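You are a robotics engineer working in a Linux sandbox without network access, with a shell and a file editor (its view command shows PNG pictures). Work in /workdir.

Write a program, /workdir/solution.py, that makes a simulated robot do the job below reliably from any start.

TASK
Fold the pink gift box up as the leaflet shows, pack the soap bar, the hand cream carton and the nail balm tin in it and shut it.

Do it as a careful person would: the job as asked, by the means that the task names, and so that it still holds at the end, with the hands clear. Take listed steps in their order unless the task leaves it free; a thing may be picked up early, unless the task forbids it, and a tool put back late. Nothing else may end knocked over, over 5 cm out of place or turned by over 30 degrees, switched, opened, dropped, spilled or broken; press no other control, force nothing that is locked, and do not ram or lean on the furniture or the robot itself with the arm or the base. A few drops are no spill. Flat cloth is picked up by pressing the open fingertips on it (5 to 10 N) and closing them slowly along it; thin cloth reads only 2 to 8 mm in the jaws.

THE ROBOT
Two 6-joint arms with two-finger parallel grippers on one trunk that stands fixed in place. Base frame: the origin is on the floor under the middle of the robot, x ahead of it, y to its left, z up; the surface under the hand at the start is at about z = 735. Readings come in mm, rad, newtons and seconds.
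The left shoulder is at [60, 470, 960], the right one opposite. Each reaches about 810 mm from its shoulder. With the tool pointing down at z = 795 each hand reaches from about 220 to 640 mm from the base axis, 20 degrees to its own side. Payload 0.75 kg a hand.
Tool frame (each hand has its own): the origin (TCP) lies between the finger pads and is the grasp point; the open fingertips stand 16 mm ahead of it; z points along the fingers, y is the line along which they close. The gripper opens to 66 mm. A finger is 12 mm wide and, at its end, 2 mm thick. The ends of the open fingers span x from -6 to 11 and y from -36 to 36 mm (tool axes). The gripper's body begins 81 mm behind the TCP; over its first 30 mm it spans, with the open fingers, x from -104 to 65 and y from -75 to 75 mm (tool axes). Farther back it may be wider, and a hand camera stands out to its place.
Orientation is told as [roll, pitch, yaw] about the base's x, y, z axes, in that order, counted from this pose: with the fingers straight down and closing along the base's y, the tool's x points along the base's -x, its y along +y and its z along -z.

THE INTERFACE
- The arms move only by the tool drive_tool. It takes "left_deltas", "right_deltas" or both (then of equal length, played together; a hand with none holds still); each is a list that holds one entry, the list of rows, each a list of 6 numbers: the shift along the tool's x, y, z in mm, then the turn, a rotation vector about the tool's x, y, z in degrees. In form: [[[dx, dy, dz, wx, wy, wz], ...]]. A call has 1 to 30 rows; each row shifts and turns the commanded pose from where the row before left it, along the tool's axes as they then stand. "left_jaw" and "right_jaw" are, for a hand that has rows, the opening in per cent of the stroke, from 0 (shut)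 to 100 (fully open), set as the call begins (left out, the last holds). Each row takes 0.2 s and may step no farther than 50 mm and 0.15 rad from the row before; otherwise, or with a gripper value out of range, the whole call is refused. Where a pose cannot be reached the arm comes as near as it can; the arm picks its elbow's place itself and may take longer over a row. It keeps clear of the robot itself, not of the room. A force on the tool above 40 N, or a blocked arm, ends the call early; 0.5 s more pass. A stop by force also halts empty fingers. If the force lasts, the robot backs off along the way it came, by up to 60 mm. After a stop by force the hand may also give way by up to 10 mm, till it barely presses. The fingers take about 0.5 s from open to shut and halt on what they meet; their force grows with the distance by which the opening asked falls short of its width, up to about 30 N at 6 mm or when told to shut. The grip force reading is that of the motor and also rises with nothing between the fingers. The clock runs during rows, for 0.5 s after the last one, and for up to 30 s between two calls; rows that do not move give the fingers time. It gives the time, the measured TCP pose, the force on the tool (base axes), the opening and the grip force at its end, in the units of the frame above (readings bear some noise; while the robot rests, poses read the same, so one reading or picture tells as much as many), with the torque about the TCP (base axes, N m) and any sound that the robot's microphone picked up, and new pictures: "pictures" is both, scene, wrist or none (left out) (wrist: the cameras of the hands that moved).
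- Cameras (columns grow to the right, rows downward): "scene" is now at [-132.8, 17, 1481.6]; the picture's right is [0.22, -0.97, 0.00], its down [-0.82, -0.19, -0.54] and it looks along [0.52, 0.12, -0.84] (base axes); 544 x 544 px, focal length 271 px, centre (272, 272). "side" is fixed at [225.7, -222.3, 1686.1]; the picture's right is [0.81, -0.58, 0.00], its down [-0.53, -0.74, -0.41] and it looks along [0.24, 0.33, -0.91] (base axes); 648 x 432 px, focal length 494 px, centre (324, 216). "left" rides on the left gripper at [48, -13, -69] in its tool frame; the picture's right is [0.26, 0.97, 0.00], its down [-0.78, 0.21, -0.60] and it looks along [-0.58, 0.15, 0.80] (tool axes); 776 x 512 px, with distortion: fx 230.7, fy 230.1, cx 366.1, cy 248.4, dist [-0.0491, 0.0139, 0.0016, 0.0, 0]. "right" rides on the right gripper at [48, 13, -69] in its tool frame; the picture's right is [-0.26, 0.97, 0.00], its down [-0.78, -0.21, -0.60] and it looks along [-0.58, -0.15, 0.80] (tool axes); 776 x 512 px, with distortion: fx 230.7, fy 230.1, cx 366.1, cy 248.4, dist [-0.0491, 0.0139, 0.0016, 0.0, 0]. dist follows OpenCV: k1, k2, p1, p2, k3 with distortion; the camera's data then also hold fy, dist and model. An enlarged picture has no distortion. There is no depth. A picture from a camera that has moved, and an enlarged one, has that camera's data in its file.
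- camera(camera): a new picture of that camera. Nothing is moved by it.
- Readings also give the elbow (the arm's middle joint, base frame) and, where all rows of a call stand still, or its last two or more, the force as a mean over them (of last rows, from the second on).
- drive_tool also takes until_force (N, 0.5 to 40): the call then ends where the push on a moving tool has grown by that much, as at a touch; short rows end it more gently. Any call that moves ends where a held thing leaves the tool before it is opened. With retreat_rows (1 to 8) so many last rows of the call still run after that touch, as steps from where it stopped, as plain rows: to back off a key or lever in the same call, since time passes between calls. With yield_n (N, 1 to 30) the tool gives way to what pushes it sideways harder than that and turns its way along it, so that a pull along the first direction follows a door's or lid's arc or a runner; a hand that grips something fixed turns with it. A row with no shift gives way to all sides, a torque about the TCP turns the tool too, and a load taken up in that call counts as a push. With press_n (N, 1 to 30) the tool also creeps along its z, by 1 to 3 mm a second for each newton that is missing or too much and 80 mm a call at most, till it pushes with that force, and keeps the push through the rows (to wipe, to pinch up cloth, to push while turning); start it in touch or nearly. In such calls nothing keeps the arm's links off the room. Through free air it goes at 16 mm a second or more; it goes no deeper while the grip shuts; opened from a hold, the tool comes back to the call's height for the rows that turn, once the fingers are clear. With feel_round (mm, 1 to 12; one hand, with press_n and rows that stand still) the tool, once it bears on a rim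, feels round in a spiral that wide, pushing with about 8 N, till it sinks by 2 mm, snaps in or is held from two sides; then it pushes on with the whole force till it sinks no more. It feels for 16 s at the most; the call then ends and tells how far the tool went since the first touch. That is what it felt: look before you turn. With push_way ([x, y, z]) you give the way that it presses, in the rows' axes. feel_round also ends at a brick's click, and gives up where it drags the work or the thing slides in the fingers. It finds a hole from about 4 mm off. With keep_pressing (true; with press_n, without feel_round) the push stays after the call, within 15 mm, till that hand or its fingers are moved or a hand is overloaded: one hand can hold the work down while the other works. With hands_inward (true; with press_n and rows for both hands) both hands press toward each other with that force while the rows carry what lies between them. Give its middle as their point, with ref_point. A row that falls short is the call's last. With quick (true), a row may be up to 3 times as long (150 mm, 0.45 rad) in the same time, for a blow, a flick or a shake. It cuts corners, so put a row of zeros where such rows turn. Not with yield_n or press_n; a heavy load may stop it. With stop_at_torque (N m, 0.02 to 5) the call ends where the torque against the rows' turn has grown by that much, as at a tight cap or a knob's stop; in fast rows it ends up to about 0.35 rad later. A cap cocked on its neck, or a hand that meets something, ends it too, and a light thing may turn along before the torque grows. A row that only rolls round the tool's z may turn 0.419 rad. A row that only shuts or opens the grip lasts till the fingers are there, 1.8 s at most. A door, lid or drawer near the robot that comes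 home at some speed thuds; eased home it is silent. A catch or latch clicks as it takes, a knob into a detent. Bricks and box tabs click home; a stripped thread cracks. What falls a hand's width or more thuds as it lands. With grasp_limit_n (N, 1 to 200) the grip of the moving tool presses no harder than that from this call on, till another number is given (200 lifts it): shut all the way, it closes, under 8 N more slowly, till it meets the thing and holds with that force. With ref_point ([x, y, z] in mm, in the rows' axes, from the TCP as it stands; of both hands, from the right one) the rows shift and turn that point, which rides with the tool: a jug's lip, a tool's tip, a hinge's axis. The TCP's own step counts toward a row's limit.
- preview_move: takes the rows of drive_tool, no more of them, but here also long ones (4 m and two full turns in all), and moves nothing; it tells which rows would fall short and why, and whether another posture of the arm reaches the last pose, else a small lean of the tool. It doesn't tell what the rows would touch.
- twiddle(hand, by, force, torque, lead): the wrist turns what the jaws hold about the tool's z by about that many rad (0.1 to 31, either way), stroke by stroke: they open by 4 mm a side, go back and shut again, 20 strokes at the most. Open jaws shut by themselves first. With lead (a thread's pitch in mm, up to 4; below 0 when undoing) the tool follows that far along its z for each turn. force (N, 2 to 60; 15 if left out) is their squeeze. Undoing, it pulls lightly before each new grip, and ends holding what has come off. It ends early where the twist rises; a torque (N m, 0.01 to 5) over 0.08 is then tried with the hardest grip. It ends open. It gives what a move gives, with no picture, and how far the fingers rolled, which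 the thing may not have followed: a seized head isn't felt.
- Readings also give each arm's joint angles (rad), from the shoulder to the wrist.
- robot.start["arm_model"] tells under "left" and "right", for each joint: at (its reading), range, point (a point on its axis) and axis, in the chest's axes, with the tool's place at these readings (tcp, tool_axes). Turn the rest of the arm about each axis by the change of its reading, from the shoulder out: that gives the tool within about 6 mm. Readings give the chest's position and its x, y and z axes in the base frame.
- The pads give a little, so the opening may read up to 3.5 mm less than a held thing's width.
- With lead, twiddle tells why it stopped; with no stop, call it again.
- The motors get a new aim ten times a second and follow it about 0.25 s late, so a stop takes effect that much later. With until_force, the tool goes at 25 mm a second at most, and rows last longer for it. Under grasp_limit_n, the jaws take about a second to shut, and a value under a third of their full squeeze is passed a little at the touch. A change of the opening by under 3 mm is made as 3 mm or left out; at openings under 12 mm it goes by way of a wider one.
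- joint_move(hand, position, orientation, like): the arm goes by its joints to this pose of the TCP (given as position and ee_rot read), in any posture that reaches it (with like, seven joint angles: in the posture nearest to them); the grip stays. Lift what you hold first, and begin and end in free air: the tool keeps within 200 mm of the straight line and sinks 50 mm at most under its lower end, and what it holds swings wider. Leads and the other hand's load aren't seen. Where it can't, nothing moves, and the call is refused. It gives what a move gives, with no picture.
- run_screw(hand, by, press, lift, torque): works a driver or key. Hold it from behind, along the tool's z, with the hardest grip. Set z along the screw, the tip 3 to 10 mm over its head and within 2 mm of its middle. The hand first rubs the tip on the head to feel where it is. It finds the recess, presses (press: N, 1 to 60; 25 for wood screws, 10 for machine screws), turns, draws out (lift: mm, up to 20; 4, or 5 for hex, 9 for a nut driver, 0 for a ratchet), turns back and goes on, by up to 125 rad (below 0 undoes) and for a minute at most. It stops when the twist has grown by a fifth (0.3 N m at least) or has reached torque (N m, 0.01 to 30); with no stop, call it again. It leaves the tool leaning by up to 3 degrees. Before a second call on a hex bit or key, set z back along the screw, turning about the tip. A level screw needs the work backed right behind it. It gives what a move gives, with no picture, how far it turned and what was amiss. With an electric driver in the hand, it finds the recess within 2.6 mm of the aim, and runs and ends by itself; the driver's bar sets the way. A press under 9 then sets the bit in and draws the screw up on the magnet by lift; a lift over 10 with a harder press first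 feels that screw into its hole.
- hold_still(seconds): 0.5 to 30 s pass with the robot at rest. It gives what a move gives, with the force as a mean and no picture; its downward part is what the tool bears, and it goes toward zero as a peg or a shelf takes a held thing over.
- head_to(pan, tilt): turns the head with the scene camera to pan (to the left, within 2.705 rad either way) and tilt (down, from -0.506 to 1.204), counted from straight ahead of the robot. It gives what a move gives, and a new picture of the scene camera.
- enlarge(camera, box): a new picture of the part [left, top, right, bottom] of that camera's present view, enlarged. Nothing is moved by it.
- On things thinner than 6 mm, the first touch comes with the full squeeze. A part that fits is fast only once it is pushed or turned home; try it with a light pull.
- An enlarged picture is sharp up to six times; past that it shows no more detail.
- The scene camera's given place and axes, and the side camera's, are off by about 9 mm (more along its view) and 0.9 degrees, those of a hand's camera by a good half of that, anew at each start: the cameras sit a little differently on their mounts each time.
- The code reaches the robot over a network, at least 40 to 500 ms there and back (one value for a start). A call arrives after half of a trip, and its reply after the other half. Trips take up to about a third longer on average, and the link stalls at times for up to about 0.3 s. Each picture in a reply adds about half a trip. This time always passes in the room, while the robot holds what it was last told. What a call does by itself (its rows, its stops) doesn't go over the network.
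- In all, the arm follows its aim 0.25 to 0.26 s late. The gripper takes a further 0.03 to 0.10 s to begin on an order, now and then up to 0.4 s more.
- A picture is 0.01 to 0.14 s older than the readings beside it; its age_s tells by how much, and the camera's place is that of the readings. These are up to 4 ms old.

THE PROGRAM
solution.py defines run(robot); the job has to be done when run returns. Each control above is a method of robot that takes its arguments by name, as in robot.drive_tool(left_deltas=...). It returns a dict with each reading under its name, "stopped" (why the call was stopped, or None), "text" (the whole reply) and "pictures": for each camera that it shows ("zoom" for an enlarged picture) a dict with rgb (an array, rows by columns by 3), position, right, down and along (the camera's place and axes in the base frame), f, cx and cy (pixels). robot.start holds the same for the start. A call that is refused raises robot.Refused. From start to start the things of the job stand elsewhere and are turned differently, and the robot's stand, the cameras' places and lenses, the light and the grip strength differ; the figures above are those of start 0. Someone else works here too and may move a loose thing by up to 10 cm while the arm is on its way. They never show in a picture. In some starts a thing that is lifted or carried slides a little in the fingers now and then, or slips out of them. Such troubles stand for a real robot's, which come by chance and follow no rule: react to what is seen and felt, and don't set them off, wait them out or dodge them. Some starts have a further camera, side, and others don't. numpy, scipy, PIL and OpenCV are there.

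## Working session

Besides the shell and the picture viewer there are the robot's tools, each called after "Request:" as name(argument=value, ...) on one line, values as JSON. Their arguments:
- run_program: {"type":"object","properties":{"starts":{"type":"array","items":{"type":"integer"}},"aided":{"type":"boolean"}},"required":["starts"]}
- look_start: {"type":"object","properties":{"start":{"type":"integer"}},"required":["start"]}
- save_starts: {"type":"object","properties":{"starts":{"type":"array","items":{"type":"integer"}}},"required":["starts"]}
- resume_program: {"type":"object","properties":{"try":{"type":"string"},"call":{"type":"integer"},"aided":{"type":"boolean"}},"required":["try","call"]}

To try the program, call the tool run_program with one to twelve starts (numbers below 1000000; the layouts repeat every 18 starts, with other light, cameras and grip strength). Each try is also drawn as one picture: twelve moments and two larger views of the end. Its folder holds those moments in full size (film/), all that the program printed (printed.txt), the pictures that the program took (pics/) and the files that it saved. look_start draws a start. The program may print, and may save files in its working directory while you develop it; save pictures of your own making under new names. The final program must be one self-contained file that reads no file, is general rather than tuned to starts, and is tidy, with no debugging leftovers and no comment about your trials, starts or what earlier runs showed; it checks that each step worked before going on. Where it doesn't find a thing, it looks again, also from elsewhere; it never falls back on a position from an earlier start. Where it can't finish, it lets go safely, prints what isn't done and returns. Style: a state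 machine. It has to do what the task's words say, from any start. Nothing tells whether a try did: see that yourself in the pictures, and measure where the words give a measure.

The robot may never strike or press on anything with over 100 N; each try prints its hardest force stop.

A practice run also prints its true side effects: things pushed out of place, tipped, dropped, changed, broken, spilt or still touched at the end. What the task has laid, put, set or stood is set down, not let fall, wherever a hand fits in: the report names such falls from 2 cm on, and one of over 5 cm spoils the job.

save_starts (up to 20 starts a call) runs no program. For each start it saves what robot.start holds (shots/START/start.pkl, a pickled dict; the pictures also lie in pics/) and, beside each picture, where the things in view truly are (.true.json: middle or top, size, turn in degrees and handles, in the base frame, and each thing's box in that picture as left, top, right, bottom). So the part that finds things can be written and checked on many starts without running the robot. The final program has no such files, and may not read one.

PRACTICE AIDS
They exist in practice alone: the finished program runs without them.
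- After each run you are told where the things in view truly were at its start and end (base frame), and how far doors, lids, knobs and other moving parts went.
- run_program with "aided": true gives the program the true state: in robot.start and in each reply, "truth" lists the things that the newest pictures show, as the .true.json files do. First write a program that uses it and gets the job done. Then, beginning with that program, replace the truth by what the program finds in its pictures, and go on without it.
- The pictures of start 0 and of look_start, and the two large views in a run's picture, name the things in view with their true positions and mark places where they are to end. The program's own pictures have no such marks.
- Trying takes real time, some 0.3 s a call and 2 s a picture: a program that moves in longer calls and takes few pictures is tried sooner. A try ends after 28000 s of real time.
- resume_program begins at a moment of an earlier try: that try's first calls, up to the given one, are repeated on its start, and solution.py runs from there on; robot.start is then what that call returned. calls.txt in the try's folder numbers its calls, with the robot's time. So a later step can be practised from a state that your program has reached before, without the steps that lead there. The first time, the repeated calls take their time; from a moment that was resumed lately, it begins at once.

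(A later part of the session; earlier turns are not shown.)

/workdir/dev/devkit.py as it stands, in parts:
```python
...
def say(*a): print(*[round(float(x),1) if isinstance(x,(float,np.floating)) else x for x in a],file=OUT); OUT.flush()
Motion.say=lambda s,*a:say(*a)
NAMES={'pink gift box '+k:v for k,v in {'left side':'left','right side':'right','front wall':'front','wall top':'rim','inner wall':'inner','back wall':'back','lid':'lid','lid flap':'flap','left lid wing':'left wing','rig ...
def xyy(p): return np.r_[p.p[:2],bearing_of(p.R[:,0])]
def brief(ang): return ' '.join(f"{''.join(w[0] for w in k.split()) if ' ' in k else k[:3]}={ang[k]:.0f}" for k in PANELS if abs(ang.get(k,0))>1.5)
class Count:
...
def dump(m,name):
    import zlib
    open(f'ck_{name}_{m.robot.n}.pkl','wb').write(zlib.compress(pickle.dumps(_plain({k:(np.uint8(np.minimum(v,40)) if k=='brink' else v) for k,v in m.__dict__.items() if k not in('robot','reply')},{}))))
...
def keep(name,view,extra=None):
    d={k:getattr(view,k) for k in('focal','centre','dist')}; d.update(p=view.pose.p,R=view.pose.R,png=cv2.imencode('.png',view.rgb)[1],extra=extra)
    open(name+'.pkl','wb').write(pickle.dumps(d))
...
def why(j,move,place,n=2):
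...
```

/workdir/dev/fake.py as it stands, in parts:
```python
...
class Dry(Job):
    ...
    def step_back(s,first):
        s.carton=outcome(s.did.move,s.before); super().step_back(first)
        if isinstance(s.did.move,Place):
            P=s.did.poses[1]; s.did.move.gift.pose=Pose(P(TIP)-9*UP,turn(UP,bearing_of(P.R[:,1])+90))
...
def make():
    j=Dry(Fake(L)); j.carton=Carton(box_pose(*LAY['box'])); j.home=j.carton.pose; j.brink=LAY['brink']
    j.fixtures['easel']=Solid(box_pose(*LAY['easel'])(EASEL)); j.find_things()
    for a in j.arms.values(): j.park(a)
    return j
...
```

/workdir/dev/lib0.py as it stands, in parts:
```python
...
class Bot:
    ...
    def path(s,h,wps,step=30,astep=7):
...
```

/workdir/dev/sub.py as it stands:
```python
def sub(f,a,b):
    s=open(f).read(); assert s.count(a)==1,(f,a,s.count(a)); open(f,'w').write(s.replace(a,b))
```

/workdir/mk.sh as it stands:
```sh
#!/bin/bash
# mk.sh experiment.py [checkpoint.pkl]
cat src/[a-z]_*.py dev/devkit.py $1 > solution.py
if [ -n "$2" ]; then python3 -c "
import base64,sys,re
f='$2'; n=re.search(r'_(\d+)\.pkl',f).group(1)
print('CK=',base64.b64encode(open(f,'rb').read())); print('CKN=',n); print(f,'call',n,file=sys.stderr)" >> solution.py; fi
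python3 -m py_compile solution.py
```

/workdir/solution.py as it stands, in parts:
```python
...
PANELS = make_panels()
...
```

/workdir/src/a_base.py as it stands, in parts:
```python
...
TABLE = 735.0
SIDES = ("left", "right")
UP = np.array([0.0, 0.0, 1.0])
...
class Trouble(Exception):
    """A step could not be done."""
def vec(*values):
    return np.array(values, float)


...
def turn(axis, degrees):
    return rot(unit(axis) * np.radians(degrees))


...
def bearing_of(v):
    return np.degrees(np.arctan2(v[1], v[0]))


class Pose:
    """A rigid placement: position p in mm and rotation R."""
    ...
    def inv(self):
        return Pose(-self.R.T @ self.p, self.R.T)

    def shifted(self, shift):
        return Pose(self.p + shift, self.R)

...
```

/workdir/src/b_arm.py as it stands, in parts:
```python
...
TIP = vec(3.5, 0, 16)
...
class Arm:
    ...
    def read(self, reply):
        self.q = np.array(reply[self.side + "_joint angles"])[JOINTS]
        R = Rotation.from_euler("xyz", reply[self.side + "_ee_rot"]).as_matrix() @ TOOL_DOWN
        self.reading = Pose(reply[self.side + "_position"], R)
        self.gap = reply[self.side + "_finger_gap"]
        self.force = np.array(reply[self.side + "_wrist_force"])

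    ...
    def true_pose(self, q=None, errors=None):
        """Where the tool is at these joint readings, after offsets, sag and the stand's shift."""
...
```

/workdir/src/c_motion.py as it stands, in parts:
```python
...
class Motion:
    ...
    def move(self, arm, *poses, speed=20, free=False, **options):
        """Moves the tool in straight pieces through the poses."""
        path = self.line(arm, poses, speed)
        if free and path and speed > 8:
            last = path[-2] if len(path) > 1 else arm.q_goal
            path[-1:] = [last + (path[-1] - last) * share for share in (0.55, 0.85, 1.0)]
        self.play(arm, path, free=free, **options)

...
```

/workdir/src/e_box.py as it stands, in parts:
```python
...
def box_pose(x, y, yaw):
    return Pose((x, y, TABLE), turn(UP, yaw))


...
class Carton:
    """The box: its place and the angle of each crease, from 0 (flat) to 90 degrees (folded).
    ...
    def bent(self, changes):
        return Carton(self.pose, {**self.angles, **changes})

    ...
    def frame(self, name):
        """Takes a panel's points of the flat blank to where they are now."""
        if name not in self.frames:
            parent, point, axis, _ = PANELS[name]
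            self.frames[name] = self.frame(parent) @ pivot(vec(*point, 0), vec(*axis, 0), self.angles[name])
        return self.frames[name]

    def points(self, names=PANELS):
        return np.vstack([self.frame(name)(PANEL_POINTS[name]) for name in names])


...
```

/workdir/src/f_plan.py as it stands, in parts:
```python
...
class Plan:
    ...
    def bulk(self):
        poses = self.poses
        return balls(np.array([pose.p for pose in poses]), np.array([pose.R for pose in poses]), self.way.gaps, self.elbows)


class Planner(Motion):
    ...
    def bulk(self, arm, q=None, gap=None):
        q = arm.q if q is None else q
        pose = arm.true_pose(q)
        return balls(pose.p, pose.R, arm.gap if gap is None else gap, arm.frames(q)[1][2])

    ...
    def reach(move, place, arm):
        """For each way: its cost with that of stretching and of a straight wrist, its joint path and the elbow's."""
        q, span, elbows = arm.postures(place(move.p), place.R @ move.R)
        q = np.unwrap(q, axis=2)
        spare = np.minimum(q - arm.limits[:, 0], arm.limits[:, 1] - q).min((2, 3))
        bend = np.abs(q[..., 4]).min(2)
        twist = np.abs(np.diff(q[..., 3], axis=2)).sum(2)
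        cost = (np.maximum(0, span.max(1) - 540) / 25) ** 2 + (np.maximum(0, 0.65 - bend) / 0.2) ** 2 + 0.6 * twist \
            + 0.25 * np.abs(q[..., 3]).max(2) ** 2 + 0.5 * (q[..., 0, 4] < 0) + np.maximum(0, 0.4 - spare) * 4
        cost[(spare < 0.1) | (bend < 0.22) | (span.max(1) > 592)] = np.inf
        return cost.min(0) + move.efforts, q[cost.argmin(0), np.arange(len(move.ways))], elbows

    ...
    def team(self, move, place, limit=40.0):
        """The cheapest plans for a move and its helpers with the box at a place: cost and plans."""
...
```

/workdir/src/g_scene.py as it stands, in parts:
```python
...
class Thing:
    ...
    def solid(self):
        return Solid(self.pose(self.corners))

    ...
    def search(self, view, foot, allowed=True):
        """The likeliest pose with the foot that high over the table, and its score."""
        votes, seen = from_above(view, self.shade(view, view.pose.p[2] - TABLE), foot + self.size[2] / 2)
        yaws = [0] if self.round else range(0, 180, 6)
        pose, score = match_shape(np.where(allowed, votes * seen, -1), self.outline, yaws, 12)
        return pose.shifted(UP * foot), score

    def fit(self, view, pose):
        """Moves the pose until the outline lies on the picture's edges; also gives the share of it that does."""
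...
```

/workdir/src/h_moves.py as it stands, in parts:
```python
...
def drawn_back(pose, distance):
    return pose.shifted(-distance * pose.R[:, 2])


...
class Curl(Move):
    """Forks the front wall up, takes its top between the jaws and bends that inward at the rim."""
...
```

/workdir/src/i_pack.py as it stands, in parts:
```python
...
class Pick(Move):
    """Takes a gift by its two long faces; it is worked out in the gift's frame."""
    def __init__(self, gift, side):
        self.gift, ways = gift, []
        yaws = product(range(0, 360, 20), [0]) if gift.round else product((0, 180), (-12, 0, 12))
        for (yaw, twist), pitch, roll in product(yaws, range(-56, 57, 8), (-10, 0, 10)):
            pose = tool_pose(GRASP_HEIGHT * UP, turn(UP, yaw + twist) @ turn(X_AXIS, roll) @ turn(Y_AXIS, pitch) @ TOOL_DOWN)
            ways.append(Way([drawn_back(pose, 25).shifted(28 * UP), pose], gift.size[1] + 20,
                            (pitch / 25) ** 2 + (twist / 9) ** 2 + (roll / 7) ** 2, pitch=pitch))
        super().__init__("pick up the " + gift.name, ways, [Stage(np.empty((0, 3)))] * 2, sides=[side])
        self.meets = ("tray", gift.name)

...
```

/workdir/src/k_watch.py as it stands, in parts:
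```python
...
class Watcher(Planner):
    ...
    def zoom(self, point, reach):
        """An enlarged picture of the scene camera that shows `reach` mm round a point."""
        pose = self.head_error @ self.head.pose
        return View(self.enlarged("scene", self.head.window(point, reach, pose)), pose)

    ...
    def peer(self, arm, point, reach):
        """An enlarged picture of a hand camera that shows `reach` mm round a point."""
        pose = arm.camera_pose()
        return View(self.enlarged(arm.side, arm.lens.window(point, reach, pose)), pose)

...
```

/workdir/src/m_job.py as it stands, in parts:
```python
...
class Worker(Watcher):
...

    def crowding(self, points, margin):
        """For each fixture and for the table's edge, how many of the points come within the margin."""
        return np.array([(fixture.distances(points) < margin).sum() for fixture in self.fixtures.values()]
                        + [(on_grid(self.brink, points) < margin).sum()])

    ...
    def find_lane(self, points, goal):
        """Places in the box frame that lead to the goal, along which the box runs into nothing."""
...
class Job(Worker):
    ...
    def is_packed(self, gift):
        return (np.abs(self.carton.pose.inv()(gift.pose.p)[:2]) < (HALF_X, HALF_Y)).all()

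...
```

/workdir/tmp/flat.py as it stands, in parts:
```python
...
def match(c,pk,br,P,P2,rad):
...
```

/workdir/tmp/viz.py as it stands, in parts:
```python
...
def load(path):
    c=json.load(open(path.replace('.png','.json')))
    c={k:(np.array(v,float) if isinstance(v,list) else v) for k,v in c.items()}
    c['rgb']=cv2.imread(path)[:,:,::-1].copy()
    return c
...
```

```bash
cd /workdir; python3 - <<'E'
import sys; sys.path.insert(0,'dev')
from sub import sub
sub('src/f_plan.py','''        spare = np.minimum(q - arm.limits[:, 0], arm.limits[:, 1] - q).min((2, 3))''','''        spare = (np.minimum(q - arm.limits[:, 0], arm.limits[:, 1] - q) * vec(1, 3, 1, 1, 1, 1)).min((2, 3))''')
sub('src/i_pack.py','product((0, 180), (-12, 0, 12))','product((0, 180), range(-24, 25, 8))')
sub('src/i_pack.py','range(-56, 57, 8), (-10, 0, 10))','range(-52, 53, 4), (-10, -5, 0, 5, 10))')
sub('src/i_pack.py','product(range(0, 360, 20), [0])','product(range(0, 360, 15), [0])')
E
cat > tmp/t2.py <<'E'
import sys; sys.path.insert(0,'/workdir/dev')
import fake
from fake import *
LL=pickle.load(open('/workdir/tmp/layouts.pkl','rb'))
P={}
for i in range(18):
    fake.LAY=LL[i]; j=make(); row=[]
    if i==0: print(j.arms['left'].limits.round(3).tolist())
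    for g in j.gifts:
        for s in SIDES:
            if (g.name,s) not in P: P[g.name,s]=Pick(g,s)
        c,p=min((j.team(P[g.name,s],g.pose) for s in SIDES),key=lambda k:k[0])
        row.append('%4.1f %s p%3d e%4.1f t%3.1f'%(c,p[0].arm.side[0],p[0].way.pitch,p[0].way.effort-(p[0].way.pitch/25)**2,p[0].tightness) if p else '        none          ')
        del j.fixtures[g.name]
    print('%2d'%i,' | '.join(row))
E
time python3 tmp/t2.py 0
```

```text
[[-3.054, 3.054], [-1.815, 1.222], [0.035, 3.107], [-3.054, 3.054], [-1.833, 2.199], [-3.054, 3.054]]
 0  9.4 r p-40 e 2.8 t0.7 |  2.8 r p 32 e 0.5 t0.0 |  0.2 r p-12 e 0.0 t0.0
 1  1.9 r p 24 e 0.0 t0.1 |  0.0 r p  0 e 0.0 t0.0 |  0.4 r p-16 e 0.0 t0.0
 2  0.0 r p  0 e 0.0 t0.0 |  0.0 r p  0 e 0.0 t0.0 |  0.0 r p  0 e 0.0 t0.0
 3  0.2 r p-12 e 0.0 t0.0 |  4.8 r p 12 e 2.0 t0.0 |  0.0 r p  0 e 0.0 t0.0
 4  0.0 r p  0 e 0.0 t0.0 |  0.9 r p-24 e 0.0 t0.0 |  0.4 r p-16 e 0.0 t0.0
 5  0.0 r p  0 e 0.0 t0.0 |  0.1 r p  4 e 0.0 t0.0 |  0.0 r p  0 e 0.0 t0.0
 6  2.3 r p 12 e 0.5 t0.0 |  4.0 r p 36 e 0.0 t0.0 |  2.7 r p 32 e 0.0 t0.0
 7  2.5 r p 36 e 0.0 t0.0 |  6.1 l p-44 e 0.8 t0.0 |  2.7 r p-32 e 0.0 t0.0
 8  0.5 l p 16 e 0.0 t0.0 |  1.6 l p 20 e 0.5 t0.0 |  2.0 r p 32 e 0.0 t0.0
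 9  0.0 r p  0 e 0.0 t0.0 |  0.0 r p  0 e 0.0 t0.0 |  0.0 r p  0 e 0.0 t0.0
10  0.9 r p 20 e 0.0 t0.0 |  9.1 r p-44 e 2.8 t0.3 |  1.1 r p-24 e 0.0 t0.0
11  0.7 r p 20 e 0.0 t0.0 |  5.5 r p 12 e 2.8 t0.0 |  0.0 r p  0 e 0.0 t0.0
12  1.6 r p 20 e 0.5 t0.0 |  6.9 r p-44 e 0.5 t0.0 |  2.3 r p 32 e 0.0 t0.0
13  2.0 l p 32 e 0.0 t0.0 |  1.4 r p 24 e 0.0 t0.0 |  0.1 r p -8 e 0.0 t0.0
14  0.0 r p  4 e 0.0 t0.0 |  0.0 r p  0 e 0.0 t0.0 |  0.0 r p  0 e 0.0 t0.0
15  0.8 r p 20 e 0.0 t0.1 |  0.0 r p  0 e 0.0 t0.0 |  0.9 r p-24 e 0.0 t0.0
16  4.6 r p 36 e 1.3 t0.0 |  1.1 l p 24 e 0.0 t0.0 |  3.4 l p 36 e 0.0 t0.0
17  6.8 r p-32 e 2.8 t0.3 |  1.7 r p 24 e 0.5 t0.0 |  0.1 r p -8 e 0.0 t0.0
real	0m2.857s
user	0m2.856s
sys	0m0.100s
```

```bash
cd /workdir; cat > dry.sh <<'E'
#!/bin/bash
export OMP_NUM_THREADS=1 OPENBLAS_NUM_THREADS=1
echo ${@:-$(seq 0 17)} | tr ' ' '\n' | xargs -P2 -I{} timeout 900 python3 /workdir/dev/fake.py {}
E
cat > drysum.py <<'E'
import sys,re
for L in sys.argv[1:] or range(18):
    out=[]; t=open(f'/tmp/fake/{L}/out.txt').read().split('\n'); st=''
    for l in t:
        m=re.match(r'(.*) costs (\S+)',l)
        if m: out.append(''.join(w[0] for w in m[1].split() if w!='the')+('%.0f'%float(m[2])))
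        if l.startswith('station'): st=re.sub(r'[ .]+',',',l[9:l.index(']')].strip(' .'))
        if 'move the box' in l: out.append('['+st+']')
    print(L,' '.join(out),[l for l in t if l][-1][:90])
E
chmod +x dry.sh; cat >> dev/devkit.py <<'E'
def truth_carton(T,old):
    ang={NAMES[n]:t['now'] for n,t in T.items() if n in NAMES}; b=T.get('pink gift box')
    c=Carton(Pose(),{**old.angles,**ang}); obs=[]
    if b: c.angles['floor']=c.angles['back'] if b['tilt']>10 and abs(b['tilt']-c.angles['back'])<4 else 0
    for n,t in T.items():
        k=NAMES.get(n,'')
        if k in('front','back','lid','left','right') or 'ear' in k:
            o=np.array(PANELS[k][3]); obs.append((c.frame(k)(vec(*(o.min(0)+o.max(0))/2,0)),vec(*t['centre'])))
    if len(obs)<2: return c.at(old.pose)
    A,B=np.array(obs).swapaxes(0,1)
    return c.at(box_pose(*least_squares(lambda x:(box_pose(*x)(A)-B)[:,:2].ravel(),xyy(old.pose)).x))
def truth_of(reply): return {t['name']:t for t in reply.get('truth') or []}
def probe(s,arm,*tag):
    gap,force=arm.gap,s.carton.pose.R.T@arm.force
    T=truth_of(s.robot.camera(camera=arm.side)); b=T.get('pink gift box'); inv=s.carton.pose.inv()@s.M
    say('    ',*tag,'gap',gap,'F',force,'|',b and (inv(b['centre']),b['tilt']),brief({NAMES[n]:t['now'] for n,t in T.items() if n in NAMES}),
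        [(n[:4],(arm.true_pose().inv()@s.M)(t['centre']),round((t['yaw']-bearing_of(arm.true_pose().R[:,1]))%180-90),t['tilt']) for n,t in T.items() if 'gift' not in n and np.linalg.norm(s.M(t['centre'])-arm.true_pose().p)<60])
class Aided(Job):
    M=None
    probe=probe
    def shot(s,view,name,**extra):
        keep(f'{name}_{s.robot.n:04d}',view,dict(T=truth_of(s.robot.last),M=(s.M.p,s.M.R),balls=[s.bulk(a) for a in s.arms.values()],box=(xyy(s.carton.pose),s.carton.angles),**extra))
    def look(s):
        view=s.zoom(s.carton.pose((0,50,20)),250); T=truth_of(s.robot.last)
        true=truth_carton(T,s.carton)
        if s.M is None: s.M=s.carton.pose@true.pose.inv()
        s.shot(view,'look'); new=true.at(s.M@true.pose); d=s.carton.pose.inv()@new.pose
        say('  -> moved',xyy(d),'tilt',T.get('pink gift box',{}).get('tilt'),brief(new.angles)); s.carton=new
    def approach(s,plan):
        super().approach(plan)
        if not isinstance(plan.move,(Pin,Pick)): s.shot(s.zoom(s.carton.pose((0,50,20)),250),'hover')
        if isinstance(plan.move,Pick):
            g=plan.move.gift; s.shot(s.peer(plan.arm,g.pose.p,90),'peer',gift=g.name); old=g.pose; s.things_from_truth()
            if np.linalg.norm(old.p-g.pose.p)>5: raise Trouble('the gift was moved')
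    def things_from_truth(s):
        for g in s.gifts:
            t=s.robot.T[g.name]; g.pose=s.M@Pose(t['centre'][:2]+[t['foot_top_z'][0]],turn(UP,t['yaw']))
            s.fixtures.pop(g.name,0)
            if not s.is_packed(g): s.fixtures[g.name]=g.solid()
            else: say('     in box',g.name,xyy(s.carton.pose.inv()@g.pose),t['foot_top_z'],t['tilt'])
    def find_things(s):
        if s.M is None: s.look()
        view=s.zoom(vec(500,-30,TABLE),480); s.shot(view,'things')
        s.tray.pose=s.tray.fit(view,s.tray.search(view,0)[0])[0]; s.fixtures['tray']=s.tray.solid(); say('tray',xyy(s.tray.pose))
        s.things_from_truth()
def drive(j,state,stop=None,most=14):
    count={}
    while state and state.__name__!=stop:
        n=state.__name__; count[n]=count.get(n,0)+1
        if count[n]==1 and n!='survey': dump(j,n)
        if count[n]>most: say('GIVING UP in',n); return
        try: state=state()
        except Trouble as e:
            say('TROUBLE',j.robot.n,e); count[n]+=3
            if n=='survey': return
            j.recover()
    say('END',j.robot.n,j.robot.clock,time.process_time())
E
python3 - <<'E'
import sys; sys.path.insert(0,'dev')
from sub import sub
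sub('src/m_job.py','''    def crowding(self''','''    def recover(self):
        """Lets go of whatever the hands hold, backs them off and looks afresh."""
        arms = sorted(self.arms.values(), key=lambda arm: -arm.true_pose()(TIP)[2])
        for arm in arms:
            pose = arm.true_pose()
            if pose(TIP)[2] < TABLE + 180:
                self.move(arm, jaw=max(arm.gap + 8, 16), push=NO_PUSH, rest=3, grasp_limit_n=FULL_GRIP)
                self.move(arm, drawn_back(pose, 35).shifted(25 * UP), speed=8)
        self.step_back(arms[0])

    def crowding(self''')
E
cat > dev/e1.py <<'E'
def run(robot):
    j=Aided(Count(robot))
    try: drive(j,j.survey)
    except Exception: say(traceback.format_exc()[-900:])
E
./mk.sh dev/e1.py; time ./dry.sh 0 1 2 3 4 5; python3 drysum.py 0 1 2 3 4 5
```

```text
0 fl1 fl1 fr3 fr5 flbe2 frfe2 frbe4 flfeinf [390,80,-36] flfe2 rfw3 bfwtinf [330,-20,-20] bfwt1 rfwi2 fbwinf [345,120,-44] fbw1 flw0 flw0 frw5 frw8 [285,180,-60] frw1 ff1 ff4 sbu10 [330,100,-68] sbu0 phcc4 psb10 [345,60,-52] psbinf Trouble: no hand can pack the soap bar
1 fl0 fl0 fr4 fr7 [375,120,-108] fr1 flfe2 flbe3 frfe4 frbeinf [345,120,-44] frbe1 rfw4 bfwtinf Trouble: no hand can bend the front wall's top
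2 fl0 fl1 fr1 fr4 frfe2 flbe3 frbe3 flfeinf [330,20,-92] flfe1 rfw6 bfwtinf Trouble: no hand can bend the front wall's top
3 fl0 fr1 fr1 fl3 flbe1 frfe2 flfeinf [345,20,-84] flfe1 frbe3 rfw4 bfwtinf [330,-20,-20] bfwt1 rfwi2 fbwinf [330,40,-44] fbw2 flw0 flw1 frwinf [345,-20,4] frw1 frw1 ff0 ff3 sbu2 phcc1 psb1 pnbt1 slinf [330,20,-44] sl4 DONE 503 1310.0 165.0
4 fl1 fl1 frinf [315,180,-92] fr1 fr1 flfeinf [375,80,-60] flbe1 frfe2 flfe3 frbeinf [315,80,-36] frbe1 rfwinf [330,120,-52] rfw3 bfwtinf Trouble: no hand can bend the front wall's top
5 fl0 fr1 fl1 fr3 frfe1 flbe2 frbe5 flfeinf [360,40,-76] flfe2 rfw3 bfwtinf [360,-40,-36] bfwt1 rfwi1 fbw2 flw2 flwinf [330,40,-36] flw0 frw6 frw5 ff1 ff3 sbu1 phcc2 psb2 pnbt3 sl4 DONE 489 1257.6 24.2
real	4m34.649s
user	8m55.242s
sys	0m0.418s
```

```bash
cd /workdir; nohup ./dry.sh 6 7 8 9 10 11 12 13 14 15 16 17 >/dev/null 2>&1 &
sleep 1
```

```text
(no output)
```

Request:
run_program(starts=[3,5,4], aided=true)

```text
start 3: the program ran to its end; ended at 675 s after 328 calls; force stops 1, the hardest at 44 N; side effects: none; picture: runs/045_start3/film.png
truly, at the start (base frame, mm): pink gift box middle [337.0, 20.0, 736.0], turned -51.0 degrees; soap bar middle [641.0, -215.0, 749.0], turned 122.0 degrees; pink gift box inside top [338.0, 20.0, 737.0], turned -51.0 degrees; hand cream carton middle [562.0, -156.0, 749.0], turned -156.0 degrees; nail balm tin middle [561.0, -255.0, 748.0], turned 116.0 degrees; pink gift box back wall middle [404.0, 73.0, 736.0], turned to -0.0 degrees (shut 90.0, open 0.0); pink gift box left side middle [267.0, 107.0, 736.0], turned to -0.0 degrees (shut 90.0, open 0.0); pink gift box left back ear middle [334.0, 160.0, 736.0], turned to 0.0 degrees (shut 90.0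, open 0.0); pink gift box front wall middle [270.0, -34.0, 736.0], turned to -0.0 degrees (shut 90.0, open 0.0); pink gift box lid middle [468.0, 124.0, 736.0], turned to -0.0 degrees (shut 90.0, open 0.0); pink gift box right side middle [407.0, -68.0, 736.0], turned to -0.0 degrees (shut 90.0, open 0.0); pink gift box right back ear middle [473.0, -14.0, 736.0], turned to 0.0 degrees (shut 90.0, open 0.0); pink gift box left front ear middle [200.0, 53.0, 736.0], turned to -0.0 degrees (shut 90.0, open 0.0); pink gift box wall top middle [248.0, -52.0, 736.0], turned to -0.0 degrees (shut 90.0, open 0.0); pink gift box left lid wing middle [407.0, 206.0, 736.0], turned to 0.0 degrees (shut 90.0, open 0.0); pink gift box inner wall middle [226.0, -69.0, 736.0], turned to -0.0 degrees (shut 90.0, open 0.0)
truly, at the end (base frame, mm): pink gift box middle [353.0, 85.0, 736.0], turned -59.0 degrees; soap bar middle [641.0, -215.0, 749.0], turned 122.0 degrees; pink gift box inside top [354.0, 86.0, 737.0], turned -59.0 degrees; hand cream carton middle [562.0, -156.0, 749.0], turned -156.0 degrees; nail balm tin middle [561.0, -255.0, 748.0], turned 116.0 degrees; pink gift box left back ear middle [380.0, 206.0, 761.0], turned to -0.9 degrees (shut 90.0, open 0.0); pink gift box left lid wing middle [448.0, 260.0, 736.0], turned to 0.3 degrees (shut 90.0, open 0.0); pink gift box left side middle [307.0, 162.0, 762.0], turned to 81.7 degrees (shut 90.0, open 0.0); pink gift box left front ear middle [232.0, 120.0, 761.0], turned to -4.2 degrees (shut 90.0, open 0.0); gift box leaflet middle [677.0, 320.0, 868.0], turned -53.0 degrees; pink gift box lid middle [497.0, 170.0, 736.0], turned to -0.0 degrees (shut 90.0, open 0.0); pink gift box back wall middle [426.0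, 129.0, 736.0], turned to 0.0 degrees (shut 90.0, open 0.0); pink gift box lid flap middle [564.0, 210.0, 736.0], turned to 0.1 degrees (shut 90.0, open 0.0); gift goods tray middle [585.0, -202.0, 739.0], turned 116.0 degrees; pink gift box right front ear middle [323.0, -35.0, 762.0], turned to -0.3 degrees (shut 90.0, open 0.0)
truly, parts that move: pink gift box back wall turns from 90 (shut) to 0 (open) degrees: -0 at the start, -0.6 to 0.3 on the way, 0 at the end; pink gift box left side turns from 90 (shut) to 0 (open) degrees: -0 at the start, -0.1 to 140.6 on the way, 81.7 at the end; pink gift box left back ear turns from 90 (shut) to 0 (open) degrees: 0 at the start, -5.4 to 0.6 on the way, -0.9 at the end; pink gift box front wall turns from 90 (shut) to 0 (open) degrees: -0 at the start, -0 to 0.4 on the way, 0.4 at the end; pink gift box lid turns from 90 (shut) to 0 (open) degrees: -0 at the start, -0.5 to -0 on the way, -0 at the end; pink gift box right side turns from 90 (shut) to 0 (open) degrees: -0 at the start, -0.1 to 143 on the way, 84.6 at the end; pink gift box right back ear turns from 90 (shut) to 0 (open) degrees: 0 at the start, -6.9 to 0.1 on the way, -0.4 at the end; pink gift box left front ear turns from 90 (shut) to 0 (open) degrees: -0 at the start, -13.7 to 1.6 on the way, -4.2 at the end

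start 5: the program ran to its end; ended at 459 s after 219 calls; force stops 2, the hardest at 40 N; side effects: none; picture: runs/045_start5/film.png
truly, at the start (base frame, mm): pink gift box middle [344.0, 34.0, 736.0], turned -71.0 degrees; soap bar middle [568.0, -235.0, 749.0], turned 152.0 degrees; pink gift box inside top [345.0, 34.0, 737.0], turned -71.0 degrees; hand cream carton middle [470.0, -223.0, 749.0], turned -126.0 degrees; nail balm tin middle [517.0, -309.0, 748.0], turned 146.0 degrees; gift goods tray middle [513.0, -252.0, 739.0], turned 146.0 degrees; pink gift box back wall middle [425.0, 62.0, 736.0], turned to -0.0 degrees (shut 90.0, open 0.0); pink gift box front wall middle [263.0, 6.0, 736.0], turned to -0.0 degrees (shut 90.0, open 0.0); pink gift box left side middle [307.0, 140.0, 736.0], turned to -0.0 degrees (shut 90.0, open 0.0); pink gift box wall top middle [236.0, -4.0, 736.0], turned to -0.0 degrees (shut 90.0, open 0.0); pink gift box left back ear middle [387.0, 167.0, 736.0], turned to 0.0 degrees (shut 90.0, open 0.0); pink gift box right side middle [380.0, -72.0, 736.0], turned to -0.0 degrees (shut 90.0, open 0.0); pink gift box left front ear middle [225.0, 111.0, 736.0], turned to -0.0 degrees (shut 90.0, open 0.0); pink gift box right back ear middle [460.0, -44.0, 736.0], turned to 0.0 degrees (shut 90.0, open 0.0); pink gift box inner wall middle [209.0, -13.0, 736.0], turned to -0.0 degrees (shut 90.0, open 0.0); pink gift box right front ear middle [298.0, -100.0, 736.0], turned to -0.0 degrees (shut 90.0, open 0.0)
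truly, at the end (base frame, mm): pink gift box middle [374.0, 4.0, 736.0], turned -77.0 degrees; soap bar middle [568.0, -235.0, 749.0], turned 152.0 degrees; pink gift box inside top [375.0, 4.0, 737.0], turned -77.0 degrees; hand cream carton middle [470.0, -223.0, 749.0], turned -126.0 degrees; nail balm tin middle [517.0, -309.0, 748.0], turned 146.0 degrees; gift goods tray middle [513.0, -252.0, 739.0], turned 146.0 degrees; pink gift box right front ear middle [310.0, -106.0, 761.0], turned to -0.1 degrees (shut 90.0, open 0.0); pink gift box left side middle [350.0, 109.0, 750.0], turned to 33.1 degrees (shut 90.0, open 0.0); pink gift box left back ear middle [433.0, 127.0, 750.0], turned to 0.0 degrees (shut 90.0, open 0.0); pink gift box right side middle [394.0, -87.0, 761.0], turned to 75.4 degrees (shut 90.0, open 0.0); pink gift box left front ear middle [266.0, 89.0, 750.0], turned to 0.0 degrees (shut 90.0, open 0.0); pink gift box left lid wing middle [518.0, 141.0, 736.0], turned to 0.5 degrees (shut 90.0, open 0.0); pink gift box right back ear middle [477.0, -68.0, 761.0], turned to -0.1 degrees (shut 90.0, open 0.0)
truly, parts that move: pink gift box back wall turns from 90 (shut) to 0 (open) degrees: -0 at the start, -0 to 0.2 on the way, 0 at the end; pink gift box front wall turns from 90 (shut) to 0 (open) degrees: -0 at the start, -0 to 0.1 on the way, 0 at the end; pink gift box left side turns from 90 (shut) to 0 (open) degrees: -0 at the start, -0 to 82.4 on the way, 33.1 at the end; pink gift box wall top turns from 90 (shut) to 0 (open) degrees: -0 at the start, -0 to -0 on the way, -0 at the end; pink gift box left back ear turns from 90 (shut) to 0 (open) degrees: 0 at the start, 0 to 0.1 on the way, 0 at the end; pink gift box right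 side turns from 90 (shut) to 0 (open) degrees: -0 at the start, -0 to 132.4 on the way, 75.4 at the end; pink gift box left front ear turns from 90 (shut) to 0 (open) degrees: -0 at the start, -0 to 0.1 on the way, 0 at the end; pink gift box right back ear turns from 90 (shut) to 0 (open) degrees: 0 at the start, -0.1 to 0.1 on the way, -0.1 at the end

start 4: the program ran to its end; ended at 1084 s after 465 calls; force stops 0; side effects: gb tray was pushed out of place; picture: runs/045_start4/film.png
truly, at the start (base frame, mm): pink gift box middle [326.0, 67.0, 736.0], turned -54.0 degrees; soap bar middle [514.0, -48.0, 750.0], turned -150.0 degrees; pink gift box inside top [327.0, 68.0, 737.0], turned -54.0 degrees; hand cream carton middle [452.0, -125.0, 750.0], turned -68.0 degrees; nail balm tin middle [551.0, -129.0, 749.0], turned -156.0 degrees; pink gift box right front ear middle [321.0, -74.0, 736.0], turned to 0.1 degrees (shut 90.0, open 0.0); pink gift box back wall middle [396.0, 117.0, 736.0], turned to -0.0 degrees (shut 90.0, open 0.0); pink gift box left side middle [261.0, 158.0, 736.0], turned to 0.0 degrees (shut 90.0, open 0.0); pink gift box left back ear middle [330.0, 208.0, 736.0], turned to 0.0 degrees (shut 90.0, open 0.0); pink gift box front wall middle [256.0, 17.0, 736.0], turned to -0.0 degrees (shut 90.0, open 0.0); pink gift box right side middle [391.0, -24.0, 736.0], turned to -0.1 degrees (shut 90.0, open 0.0); pink gift box lid middle [462.0, 165.0, 736.0], turned to 0.0 degrees (shut 90.0, open 0.0); pink gift box wall top middle [233.0, 1.0, 736.0], turned to 0.0 degrees (shut 90.0, open 0.0); pink gift box left front ear middle [191.0, 108.0, 736.0], turned to 0.0 degrees (shut 90.0, open 0.0); pink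 gift box right back ear middle [460.0, 26.0, 736.0], turned to 0.0 degrees (shut 90.0, open 0.0); pink gift box inner wall middle [211.0, -15.0, 736.0], turned to 0.0 degrees (shut 90.0, open 0.0)
truly, at the end (base frame, mm): pink gift box middle [376.0, 282.0, 736.0], turned -119.0 degrees; soap bar middle [404.0, 108.0, 751.0], turned 161.0 degrees; pink gift box inside top [377.0, 281.0, 737.0], turned -119.0 degrees; hand cream carton middle [304.0, 87.0, 750.0], turned -114.0 degrees; nail balm tin middle [372.0, 25.0, 749.0], turned 159.0 degrees; pink gift box left front ear middle [349.0, 407.0, 761.0], turned to -16.0 degrees (shut 90.0, open 0.0); pink gift box left side middle [419.0, 358.0, 762.0], turned to 87.4 degrees (shut 90.0, open 0.0); pink gift box wall top middle [277.0, 338.0, 736.0], turned to -0.0 degrees (shut 90.0, open 0.0); pink gift box front wall middle [302.0, 324.0, 736.0], turned to 0.0 degrees (shut 90.0, open 0.0); pink gift box inner wall middle [253.0, 352.0, 736.0], turned to -0.0 degrees (shut 90.0, open 0.0); pink gift box left back ear middle [496.0, 324.0, 761.0], turned to -16.0 degrees (shut 90.0, open 0.0); pink gift box right front ear middle [246.0, 227.0, 737.0], turned to 1.3 degrees (shut 90.0, open 0.0); pink gift box back wall middle [451.0, 240.0, 736.0], turned to 0.0 degrees (shut 90.0, open 0.0); pink gift box right side middle [321.0, 184.0, 736.0], turned to -0.0 degrees (shut 90.0, open 0.0); pink gift box left lid wing middle [575.0, 287.0, 736.0], turned to 0.0 degrees (shut 90.0, open 0.0); gift box leaflet middle [675.0, 378.0, 868.0], turned -60.0 degrees
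truly, parts that move: pink gift box right front ear turns from 90 (shut) to 0 (open) degrees: 0.1 at the start, 0.1 to 2.3 on the way, 1.3 at the end; pink gift box back wall turns from 90 (shut) to 0 (open) degrees: -0 at the start, -0 to 0.2 on the way, 0 at the end; pink gift box left side turns from 90 (shut) to 0 (open) degrees: 0 at the start, 0 to 151.5 on the way, 87.4 at the end; pink gift box left back ear turns from 90 (shut) to 0 (open) degrees: 0 at the start, -35.3 to 0 on the way, -16 at the end; pink gift box front wall turns from 90 (shut) to 0 (open) degrees: -0 at the start, -0 to 0.1 on the way, 0 at the end; pink gift box right side turns from 90 (shut) to 0 (open) degrees: -0.1 at the start, -0.6 to 0.9 on the way, -0 at the end; pink gift box lid turns from 90 (shut) to 0 (open) degrees: 0 at the start, -0.3 to 0.1 on the way, -0 at the end; pink gift box wall top turns from 90 (shut) to 0 (open) degrees: 0 at the start, 0 to 0 on the way, -0 at the end
```

```bash
cd /workdir; cat > lg.sh <<'E'
#!/bin/bash
# lg.sh start [run]
d=$(ls -d /workdir/runs/${2:-*}_start$1 | tail -1)
grep -v "^cal\|^\[" $d/out.txt | sed -E 's/(fro|rim|inn|lfe|lbe|rfe|rbe)=(8[6-9]|9[0-2]) ?//g; s/ +/ /g; s/cpu=[0-9]+ //; s/\[ /[/g; s/ \]/]/g; s/ \[\]//; '"s/'//g" | cut -c1-${W:-170}
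E
./lg.sh 5; echo; ./lg.sh 3 | head -50
```

```text
 -> moved [-0. 0. 0.] tilt 0 
tray [508.8 -255.2 145.4]
fold the left costs 0.2
 46 t=91 fold the left left cost 0.2 tight 0.0 {along: 0, pitch: 0, flip: 1} [-108.6 0. 2.4] [0. 0. -1.]
stroke 8.4 0 59.9 42.4 False
stroke 8.4 4 59.5 56.4 True
stroke 8.4 18.3 55.7 48.8 True
 -> moved [-0.1 -0.6 -1.4] tilt 0 lef=33
fold the right costs 1.4
 73 t=166 fold the right right cost 1.4 tight 0.0 {along: 30, pitch: 12, flip: -1} [108.6 -25.3 3.4] [-0. 0.2 -1.]
stroke 9.0 0 60.5 58.4 True
stroke 9.0 16.7 56.9 50.4 True
 -> moved [4.2 -2.9 0.8] tilt 0 lef=33 rig=33
fold the right costs 2.6
 94 t=220 fold the right right cost 2.6 tight 0.0 {along: 30, pitch: 12, flip: -1} [97.8 -25.3 3.4] [-0. 0.2 -1.]
 bent 19.3 11.5 gap 2.4 F [2.9 -0.5 22.8] | (array([-5.8, 2.9, 1.]), 0) lef=33 rig=132
 -> moved [-8.3 2.1 -0.3] tilt 0 lef=32 rig=76
fold the left costs 1.5
 123 t=272 fold the left left cost 1.5 tight 0.0 {along: 0, pitch: -12, flip: 1} [-97.9 4.7 3.4] [0. 0.2 -1.]
HALT 141 stopped in row 3 (left hand): the force on the tool passed its limit at 40 N (the readings are from after the stop); the commanded pose is now the measured one
TROUBLE 141 the left hand was stopped: stopped in row 3 (left hand): the force on the tool passed its limit at 40 N (the readings are from after the stop); the commanded 
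 -> moved [37.9 6.2 0.8] tilt 0 lef=22 rig=76
fold the right costs 1.4
 145 t=310 fold the right right cost 1.3 tight 0.1 {along: 30, pitch: 12, flip: -1} [64.6 -25.3 3.4] [-0. 0.2 -1.]
 bent 52.2 32.5 gap 30.0 F [2.8 -1.9 21.2] | (array([-23., 13., 1.]), 0) lef=21 rig=104
 -> moved [-24.4 11.4 -6.3] tilt 0 lef=21 rig=76
fold the left costs 0.6
 169 t=354 fold the left left cost 0.6 tight 0.0 {along: 0, pitch: -12, flip: 1} [-103.4 4.7 3.4] [0. 0.2 -1.]
stroke 15.3 21.2 61.4 46.0 True
 -> moved [-2.2 -0.1 -0.6] tilt 0 lef=15 rig=76
fold the left costs 0.5
 184 t=390 fold the left left cost 0.5 tight 0.0 {along: 0, pitch: -12, flip: 1} [-105.5 4.7 3.4] [0. 0.2 -1.]
stroke 11.4 15.2 59.7 54.4 True
 -> moved [-1.5 -1.3 -0.7] tilt 0 lef=26 rig=76
fold the left costs 1.7
 199 t=425 fold the left left cost 1.7 tight 0.0 {along: -30, pitch: -12, flip: 1} [-101.1 -25.3 3.4] [0. 0.2 -1.]
HALT 215 stopped in row 3 (left hand): the force on the tool passed its limit at 40 N (the readings are from after the stop); the commanded pose is now the measured one
TROUBLE 215 the left hand was stopped: stopped in row 3 (left hand): the force on the tool passed its limit at 40 N (the readings are from after the stop); the commanded 
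 -> moved [32.3 8.3 1.4] tilt 0 lef=33 rig=75
GIVING UP in fold_side_walls

 -> moved [-0. 0. -0.] tilt 0 
tray [935.9 -416.2 30.9]
fold the left costs 0.7
 46 t=87 fold the left left cost 0.7 tight 0.0 {along: 30, pitch: 0, flip: 1} [-108.6 30. 2.4] [0. 0. -1.]
stroke 11.7 0 63.2 59.4 True
stroke 11.7 17.7 59.2 42.8 True
 -> moved [-1.2 0. -0.6] tilt 0 lef=40
fold the right costs 0.9
 68 t=145 fold the right right cost 0.9 tight 0.0 {along: 0, pitch: 12, flip: -1} [108.6 4.7 3.4] [-0. 0.2 -1.]
stroke 10.6 0.1 62.1 58.5 True
stroke 10.6 17.3 58.2 49.1 True
 -> moved [0.8 -2.8 0.3] tilt 0 lef=39 rig=31
fold the right costs 0.9
 90 t=198 fold the right right cost 0.9 tight 0.0 {along: 0, pitch: 12, flip: -1} [98.7 4.7 3.4] [-0. 0.2 -1.]
 bent 18.7 11.2 gap 3.6 F [2.7 -3.9 25.7] | (array([1.4, 1.9, 1.]), 0) lef=39 rig=135
 -> moved [-3.4 0.5 0.1] tilt 0 lef=39 rig=78
fold the right costs 1.3
 120 t=248 fold the right right cost 1.3 tight 0.0 {along: 30, pitch: 0, flip: -1} [62.3 -30. 2.4] [-0. 0. -1.]
 bent 56.1 34.8 gap 35.5 F [3.6 -5.7 20.1] | (array([-32.4, 15.7, 1.]), 0) lef=39 rig=22
 -> moved [-30.3 14.1 -6.3] tilt 0 lef=39 rig=78
fold the left costs 0.9
 143 t=289 fold the left left cost 0.9 tight 0.1 {along: 0, pitch: 12, flip: 1} [-94. -4.7 3.4] [0. -0.2 -1.]
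 bent 25.8 15.1 gap 0.0 F [-2.3 0.1 17.1] | (array([-13. , -2.5, 1.]), 0) lef=14 rig=22
 -> moved [-2.6 -2.8 -1.] tilt 0 lef=14 rig=78
fold the left costs 0.6
 173 t=336 fold the left left cost 0.6 tight 0.0 {along: 30, pitch: 0, flip: 1} [-106. 30. 2.4] [0. 0. -1.]
stroke 12.6 13.6 61.4 44.3 True
 -> moved [2.1 -0.9 -2.] tilt 0 lef=12 rig=22
fold the left costs 0.6
 190 t=372 fold the left left cost 0.6 tight 0.0 {along: 30, pitch: 0, flip: 1} [-106.5 30. 2.4] [0. 0. -1.]
stroke 10.6 12.0 60.0 55.3 True
 -> moved [-3.5 -0.5 -0.3] tilt 0 lef=23 rig=22
fold the left costs 0.6
 205 t=406 fold the left left cost 0.6 tight 0.0 {along: 30, pitch: 0, flip: 1} [-102.7 30. 2.4] [0. 0. -1.]
stroke 16.6 22.7 62.1 49.9 True
 -> moved [0.4 -0.1 -0.5] tilt 0 lef=75 lfe=-13 rig=22
fold the right costs 1.4
 220 t=440 fold the right right cost 1.4 tight 0.0 {along: 30, pitch: 12, flip: -1} [102.8 -25.3 3.4] [-0. 0.2 -1.]
stroke 15.0 22.5 60.6 45.9 True
 -> moved [0.7 0.5 -0.4] tilt 0 lef=74 lfe=-11 rig=21
fold the right costs 1.4
 237 t=477 fold the right right cost 1.4 tight 0.0 {along: 30, pitch: 12, flip: -1} [103.5 -25.3 3.4] [-0. 0.2 -1.]
stroke 12.9 20.8 59.2 42.1 True
 -> moved [3.1 -0.1 -1.2] tilt 0 lef=41 rig=37
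fold the left costs 1.1
 253 t=512 fold the left left cost 1.1 tight 0.0 {along: 0, pitch: 12, flip: 1} [-92.8 -4.7 3.4] [0. -0.2 -1.]
 bent 23.7 13.9 gap 6.1 F [-3.5 -0.5 24.4] | (array([3.2, 2.1, 1.]), 0) lef=140 lfe=-5 lbe=-3 rig=37
 -> moved [6.8 2.5 -0.5] tilt 0 lef=81 lfe=-4 rig=36
fold the right costs 2.2
 282 t=560 fold the right right cost 2.2 tight 0.1 {along: 30, pitch: 12, flip: -1} [95.9 -25.3 3.4] [-0. 0.2 -1.]
```

```bash
cd /workdir; ./lg.sh 4 | head -32; python3 drysum.py $(seq 6 17)
```

```text
 -> moved [0. 0. 0.] tilt 0 
tray [499.7 -103.6 24.4]
fold the left costs 0.7
 46 t=87 fold the left left cost 0.7 tight 0.0 {along: 30, pitch: 0, flip: 1} [-108.6 30. 2.4] [0. 0. -1.]
stroke 9.2 0 60.7 57.7 True
stroke 9.2 16.8 57.0 50.5 True
 -> moved [-0.1 0.8 0.2] tilt 0 lef=31
fold the left costs 0.6
 66 t=140 fold the left left cost 0.5 tight 0.1 {along: 0, pitch: 12, flip: 1} [-98.8 -4.7 3.4] [0. -0.2 -1.]
 bent 19.0 11.4 gap 1.6 F [-0.4 -0.9 21.2] | (array([11.4, -0.6, 1.]), 0) lef=127
 -> moved [17.3 -0.2 -0.2] tilt 0 lef=71
fold the left costs 5.5
 95 t=188 fold the left left cost 1.2 tight 0.0 {along: 0, pitch: 0, flip: 1} [-90.6 0. 2.4] [0. 0. -1.]
 bent 29.5 17.1 gap 12.4 F [-5.5 0.7 25.6] | (array([-3., 0., 1.]), 0) lef=152 lfe=-35 lbe=-35
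 -> moved [3.2 0.1 -0.3] tilt 0 lef=90 lfe=-16 lbe=-16
fold the right costs inf
station [330. 140. -84.] 0.5 1.4 22.1 418
 119 t=229 move the box left cost 0.0 tight 0.0 {} [-86. 0. 35.2] [0. 0. -1.]
clamped 0.9
 -> moved [-74.5 47.1 -27.3] tilt 0 lef=89 lfe=-16 lbe=-16
fold the right costs 1.5
 128 t=260 fold the right left cost 1.5 tight 0.0 {along: 0, pitch: -12, flip: -1} [108.6 -4.7 3.4] [-0. -0.2 -1.]
stroke 9.1 0 60.6 42.5 False
stroke 9.1 4 60.1 42.8 False
stroke 9.1 4 60.1 42.8 False
stroke 9.1 4 60.1 41.9 False
 -> moved [-60. 14.2 -13.] tilt 0 lef=89 lfe=-16 lbe=-16
fold the right costs 1.1
 163 t=340 fold the right left cost 1.1 tight 0.0 {along: 0, pitch: -12, flip: -1} [108.6 -4.7 3.4] [-0. -0.2 -1.]
stroke 10.0 0 61.5 45.3 False
stroke 10.0 4 61.1 46.8 True
stroke 10.0 18.9 57.1 40.3 True
6 fl1 fl0 fr2 fr4 frfe2 flbe2 frbe6 flfeinf [390,80,-52] flfe2 rfw3 bfwtinf [315,20,-4] bfwt3 rfwi4 fbw7 [330,100,-44] fbw2 flw0 flw0 frw4 frw4 ff1 ff4 sbu1 phcc4 psb10 [375,60,-60] psb12 pnbtinf Trouble: no hand can pack the nail balm tin
7 fr2 fr3 fl7 [390,160,-20] fl1 fl0 frbe1 flbe1 flfe2 frfe7 [360,240,-4] frfe2 rfw3 bfwtinf Trouble: no hand can bend the front wall's top
8 fl2 fl1 fr18 [330,280,-84] fr1 fr1 flfeinf Trouble: no hand can fold the left front ear
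9 fl0 fl0 fr2 fr4 flbe1 frfe2 flfeinf [345,60,-92] flfe1 frbe4 rfw4 bfwtinf [375,-40,-52] bfwt1 rfwi2 fbw2 flwinf [345,60,-44] flw0 flw1 frwinf [285,60,-140] frw0 frw3 ff0 ff3 sbuinf [345,80,-76] sbu0 phcc3 psb7 [330,20,-60] psb10 pnbt2 sl7 DONE 510 1325.4 134.8
10 fr0 fr1 fl3 fl2 flbe1 frfe1 flfe4 frbe6 rfw3 bfwt4 rfwi2 fbw3 flwinf [345,0,-36] flw0 flw2 frwinf [375,-60,4] frw1 frw1 ff0 ff3 sbu3 phcc2 psb3 pnbt1 slinf [360,-20,-20] sl4 DONE 489 1264.2 83.1
11 fr2 fr2 flinf [375,100,-36] fl0 fl0 flbe1 frbe2 flfe4 frfeinf [300,100,-60] frfe2 rfwinf [330,160,-44] rfw2 bfwtinf Trouble: no hand can bend the front wall's top
12 fr4 fr4 flinf [300,160,-76] fl1 fl1 frfe4 flfeinf [330,60,4] frbe1 flfe1 flbeinf [315,140,-44] flbe1 rfw18 [330,160,-52] rfw2 bfwtinf Trouble: no hand can bend the front wall's top
13 fl1 fl1 fr2 fr2 flfeinf Trouble: no hand can fold the left front ear
14 fl0 fr1 fl2 fr2 flbe2 frbe2 flfeinf [330,0,-100] flfe1 frfe4 rfw3 bfwtinf Trouble: no hand can bend the front wall's top
15 fl1 fl1 fr2 fr3 flbe2 frbe2 flfeinf [390,180,-52] flfe2 frfeinf [360,240,-4] frfe2 rfw3 bfwtinf [390,220,-108] bfwt5 rfwi6 fbwinf [360,200,-36] fbw2 flw1 flw1 frw5 frw5 ff1 ff4 sbu1 phccinf [345,80,-52] phcc3 psb5 ValueError: matmul: Input operand 1 has a mismatch in its core dimension 0, with gufunc si
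16 fl1 fl1 fr2 fr2 flfeinf [390,220,-44] flbe1 frbe1 flfe2 frfeinf [360,260,4] frfe2 rfw2 bfwtinf Trouble: no hand can bend the front wall's top
17 fl1 fl1 fr2 fr3 flbe1 frbe2 flfeinf [330,60,4] flfe1 frfeinf [300,100,-68] frfe1 rfwinf [330,140,-44] rfw3 bfwtinf Trouble: no hand can bend the front wall's top
```

```bash
cd /workdir; cat > tmp/t2.py <<'E'
import sys; sys.path.insert(0,'/workdir/dev')
from fake import *
j=make(); j.carton=j.carton.bent({**dict.fromkeys(EARS+list(SIDES),87),'front':33})
m=Curl(j.box); pts=j.box.points()[::3]
ok=[p for p in STATIONS if not j.crowding(p(pts),10).any()]
import collections
D=collections.defaultdict(list)
for p in ok: D[round(xyy(p)[2])].append(p)
for yaw,ps in sorted(D.items()):
    c=[min(j.reach(m,p,a)[0].min() for a in j.arms.values()) for p in ps]; P=np.array([p.p[:2] for p in ps])
    k=np.argsort(c)[:6]
    say(yaw,len(ps),P.min(0),P.max(0),min(c),'team',min(j.team(m,ps[i])[0] for i in k),'lanes',sum(bool(j.find_lane(pts,ps[i])) for i in k))
why(j,m,box_pose(375,100,-64))
print(open('out.txt').read())
E
python3 tmp/t2.py 1
```

```text
-140 55 [360. 120.] [450. 340.] 0.4 team 1.0 lanes 4
-132 33 [375. 140.] [450. 320.] 0.4 team 1.0 lanes 6
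-124 26 [375. 120.] [435. 280.] 0.4 team 1.5 lanes 6
-116 21 [375. 100.] [420. 260.] 0.5 team 1.9 lanes 6
-108 14 [375. 100.] [420. 200.] 0.6 team 1.7 lanes 6
-100 10 [375.  80.] [405. 160.] 0.7 team 1.9 lanes 6
-92 18 [360.  40.] [420. 180.] 0.8 team 2.2 lanes 6
-84 22 [360.  20.] [420. 160.] 0.9 team 3.6 lanes 6
-76 22 [375. -20.] [435. 140.] 0.9 team 6.2 lanes 6
-68 28 [375. -40.] [435. 140.] 0.9 team 2.0 lanes 6
-60 27 [375. -40.] [435. 140.] 0.8 team 1.7 lanes 6
-52 28 [375. -60.] [435. 140.] 1.1 team 1.7 lanes 6
-44 34 [375. -60.] [450. 140.] 1.1 team 1.7 lanes 6
-36 53 [360. -60.] [450. 200.] 1.1 team 1.7 lanes 6
-28 81 [345. -60.] [450. 300.] 1.0 team 1.9 lanes 6
-20 116 [330. -60.] [450. 340.] 0.8 team 1.9 lanes 5
-12 144 [315. -40.] [450. 340.] 0.7 team 1.6 lanes 6
-4 180 [300. -60.] [450. 340.] 0.6 team 1.4 lanes 6
4 191 [300. -60.] [450. 340.] 0.7 team 1.6 lanes 6
why bend the front wall's top squeeze 16.2
  left reachable 18 of 60
    1.3 [  -7.5 -136.4   44.7] [-0.3  0.  -1. ] table,fix,forefix,finger,body,fore [50.5  6.7 27.   9.8 11.3 82. ] [11  1  0  7  7  0]
    1.3 [   0.  -136.4   44.3] [ 0.  0. -1.] table,fix,forefix,finger,body,fore [61.1  2.4 27.  18.8 10.  82. ] [11  1  0 11  7  0]
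  right reachable 0 of 60
```

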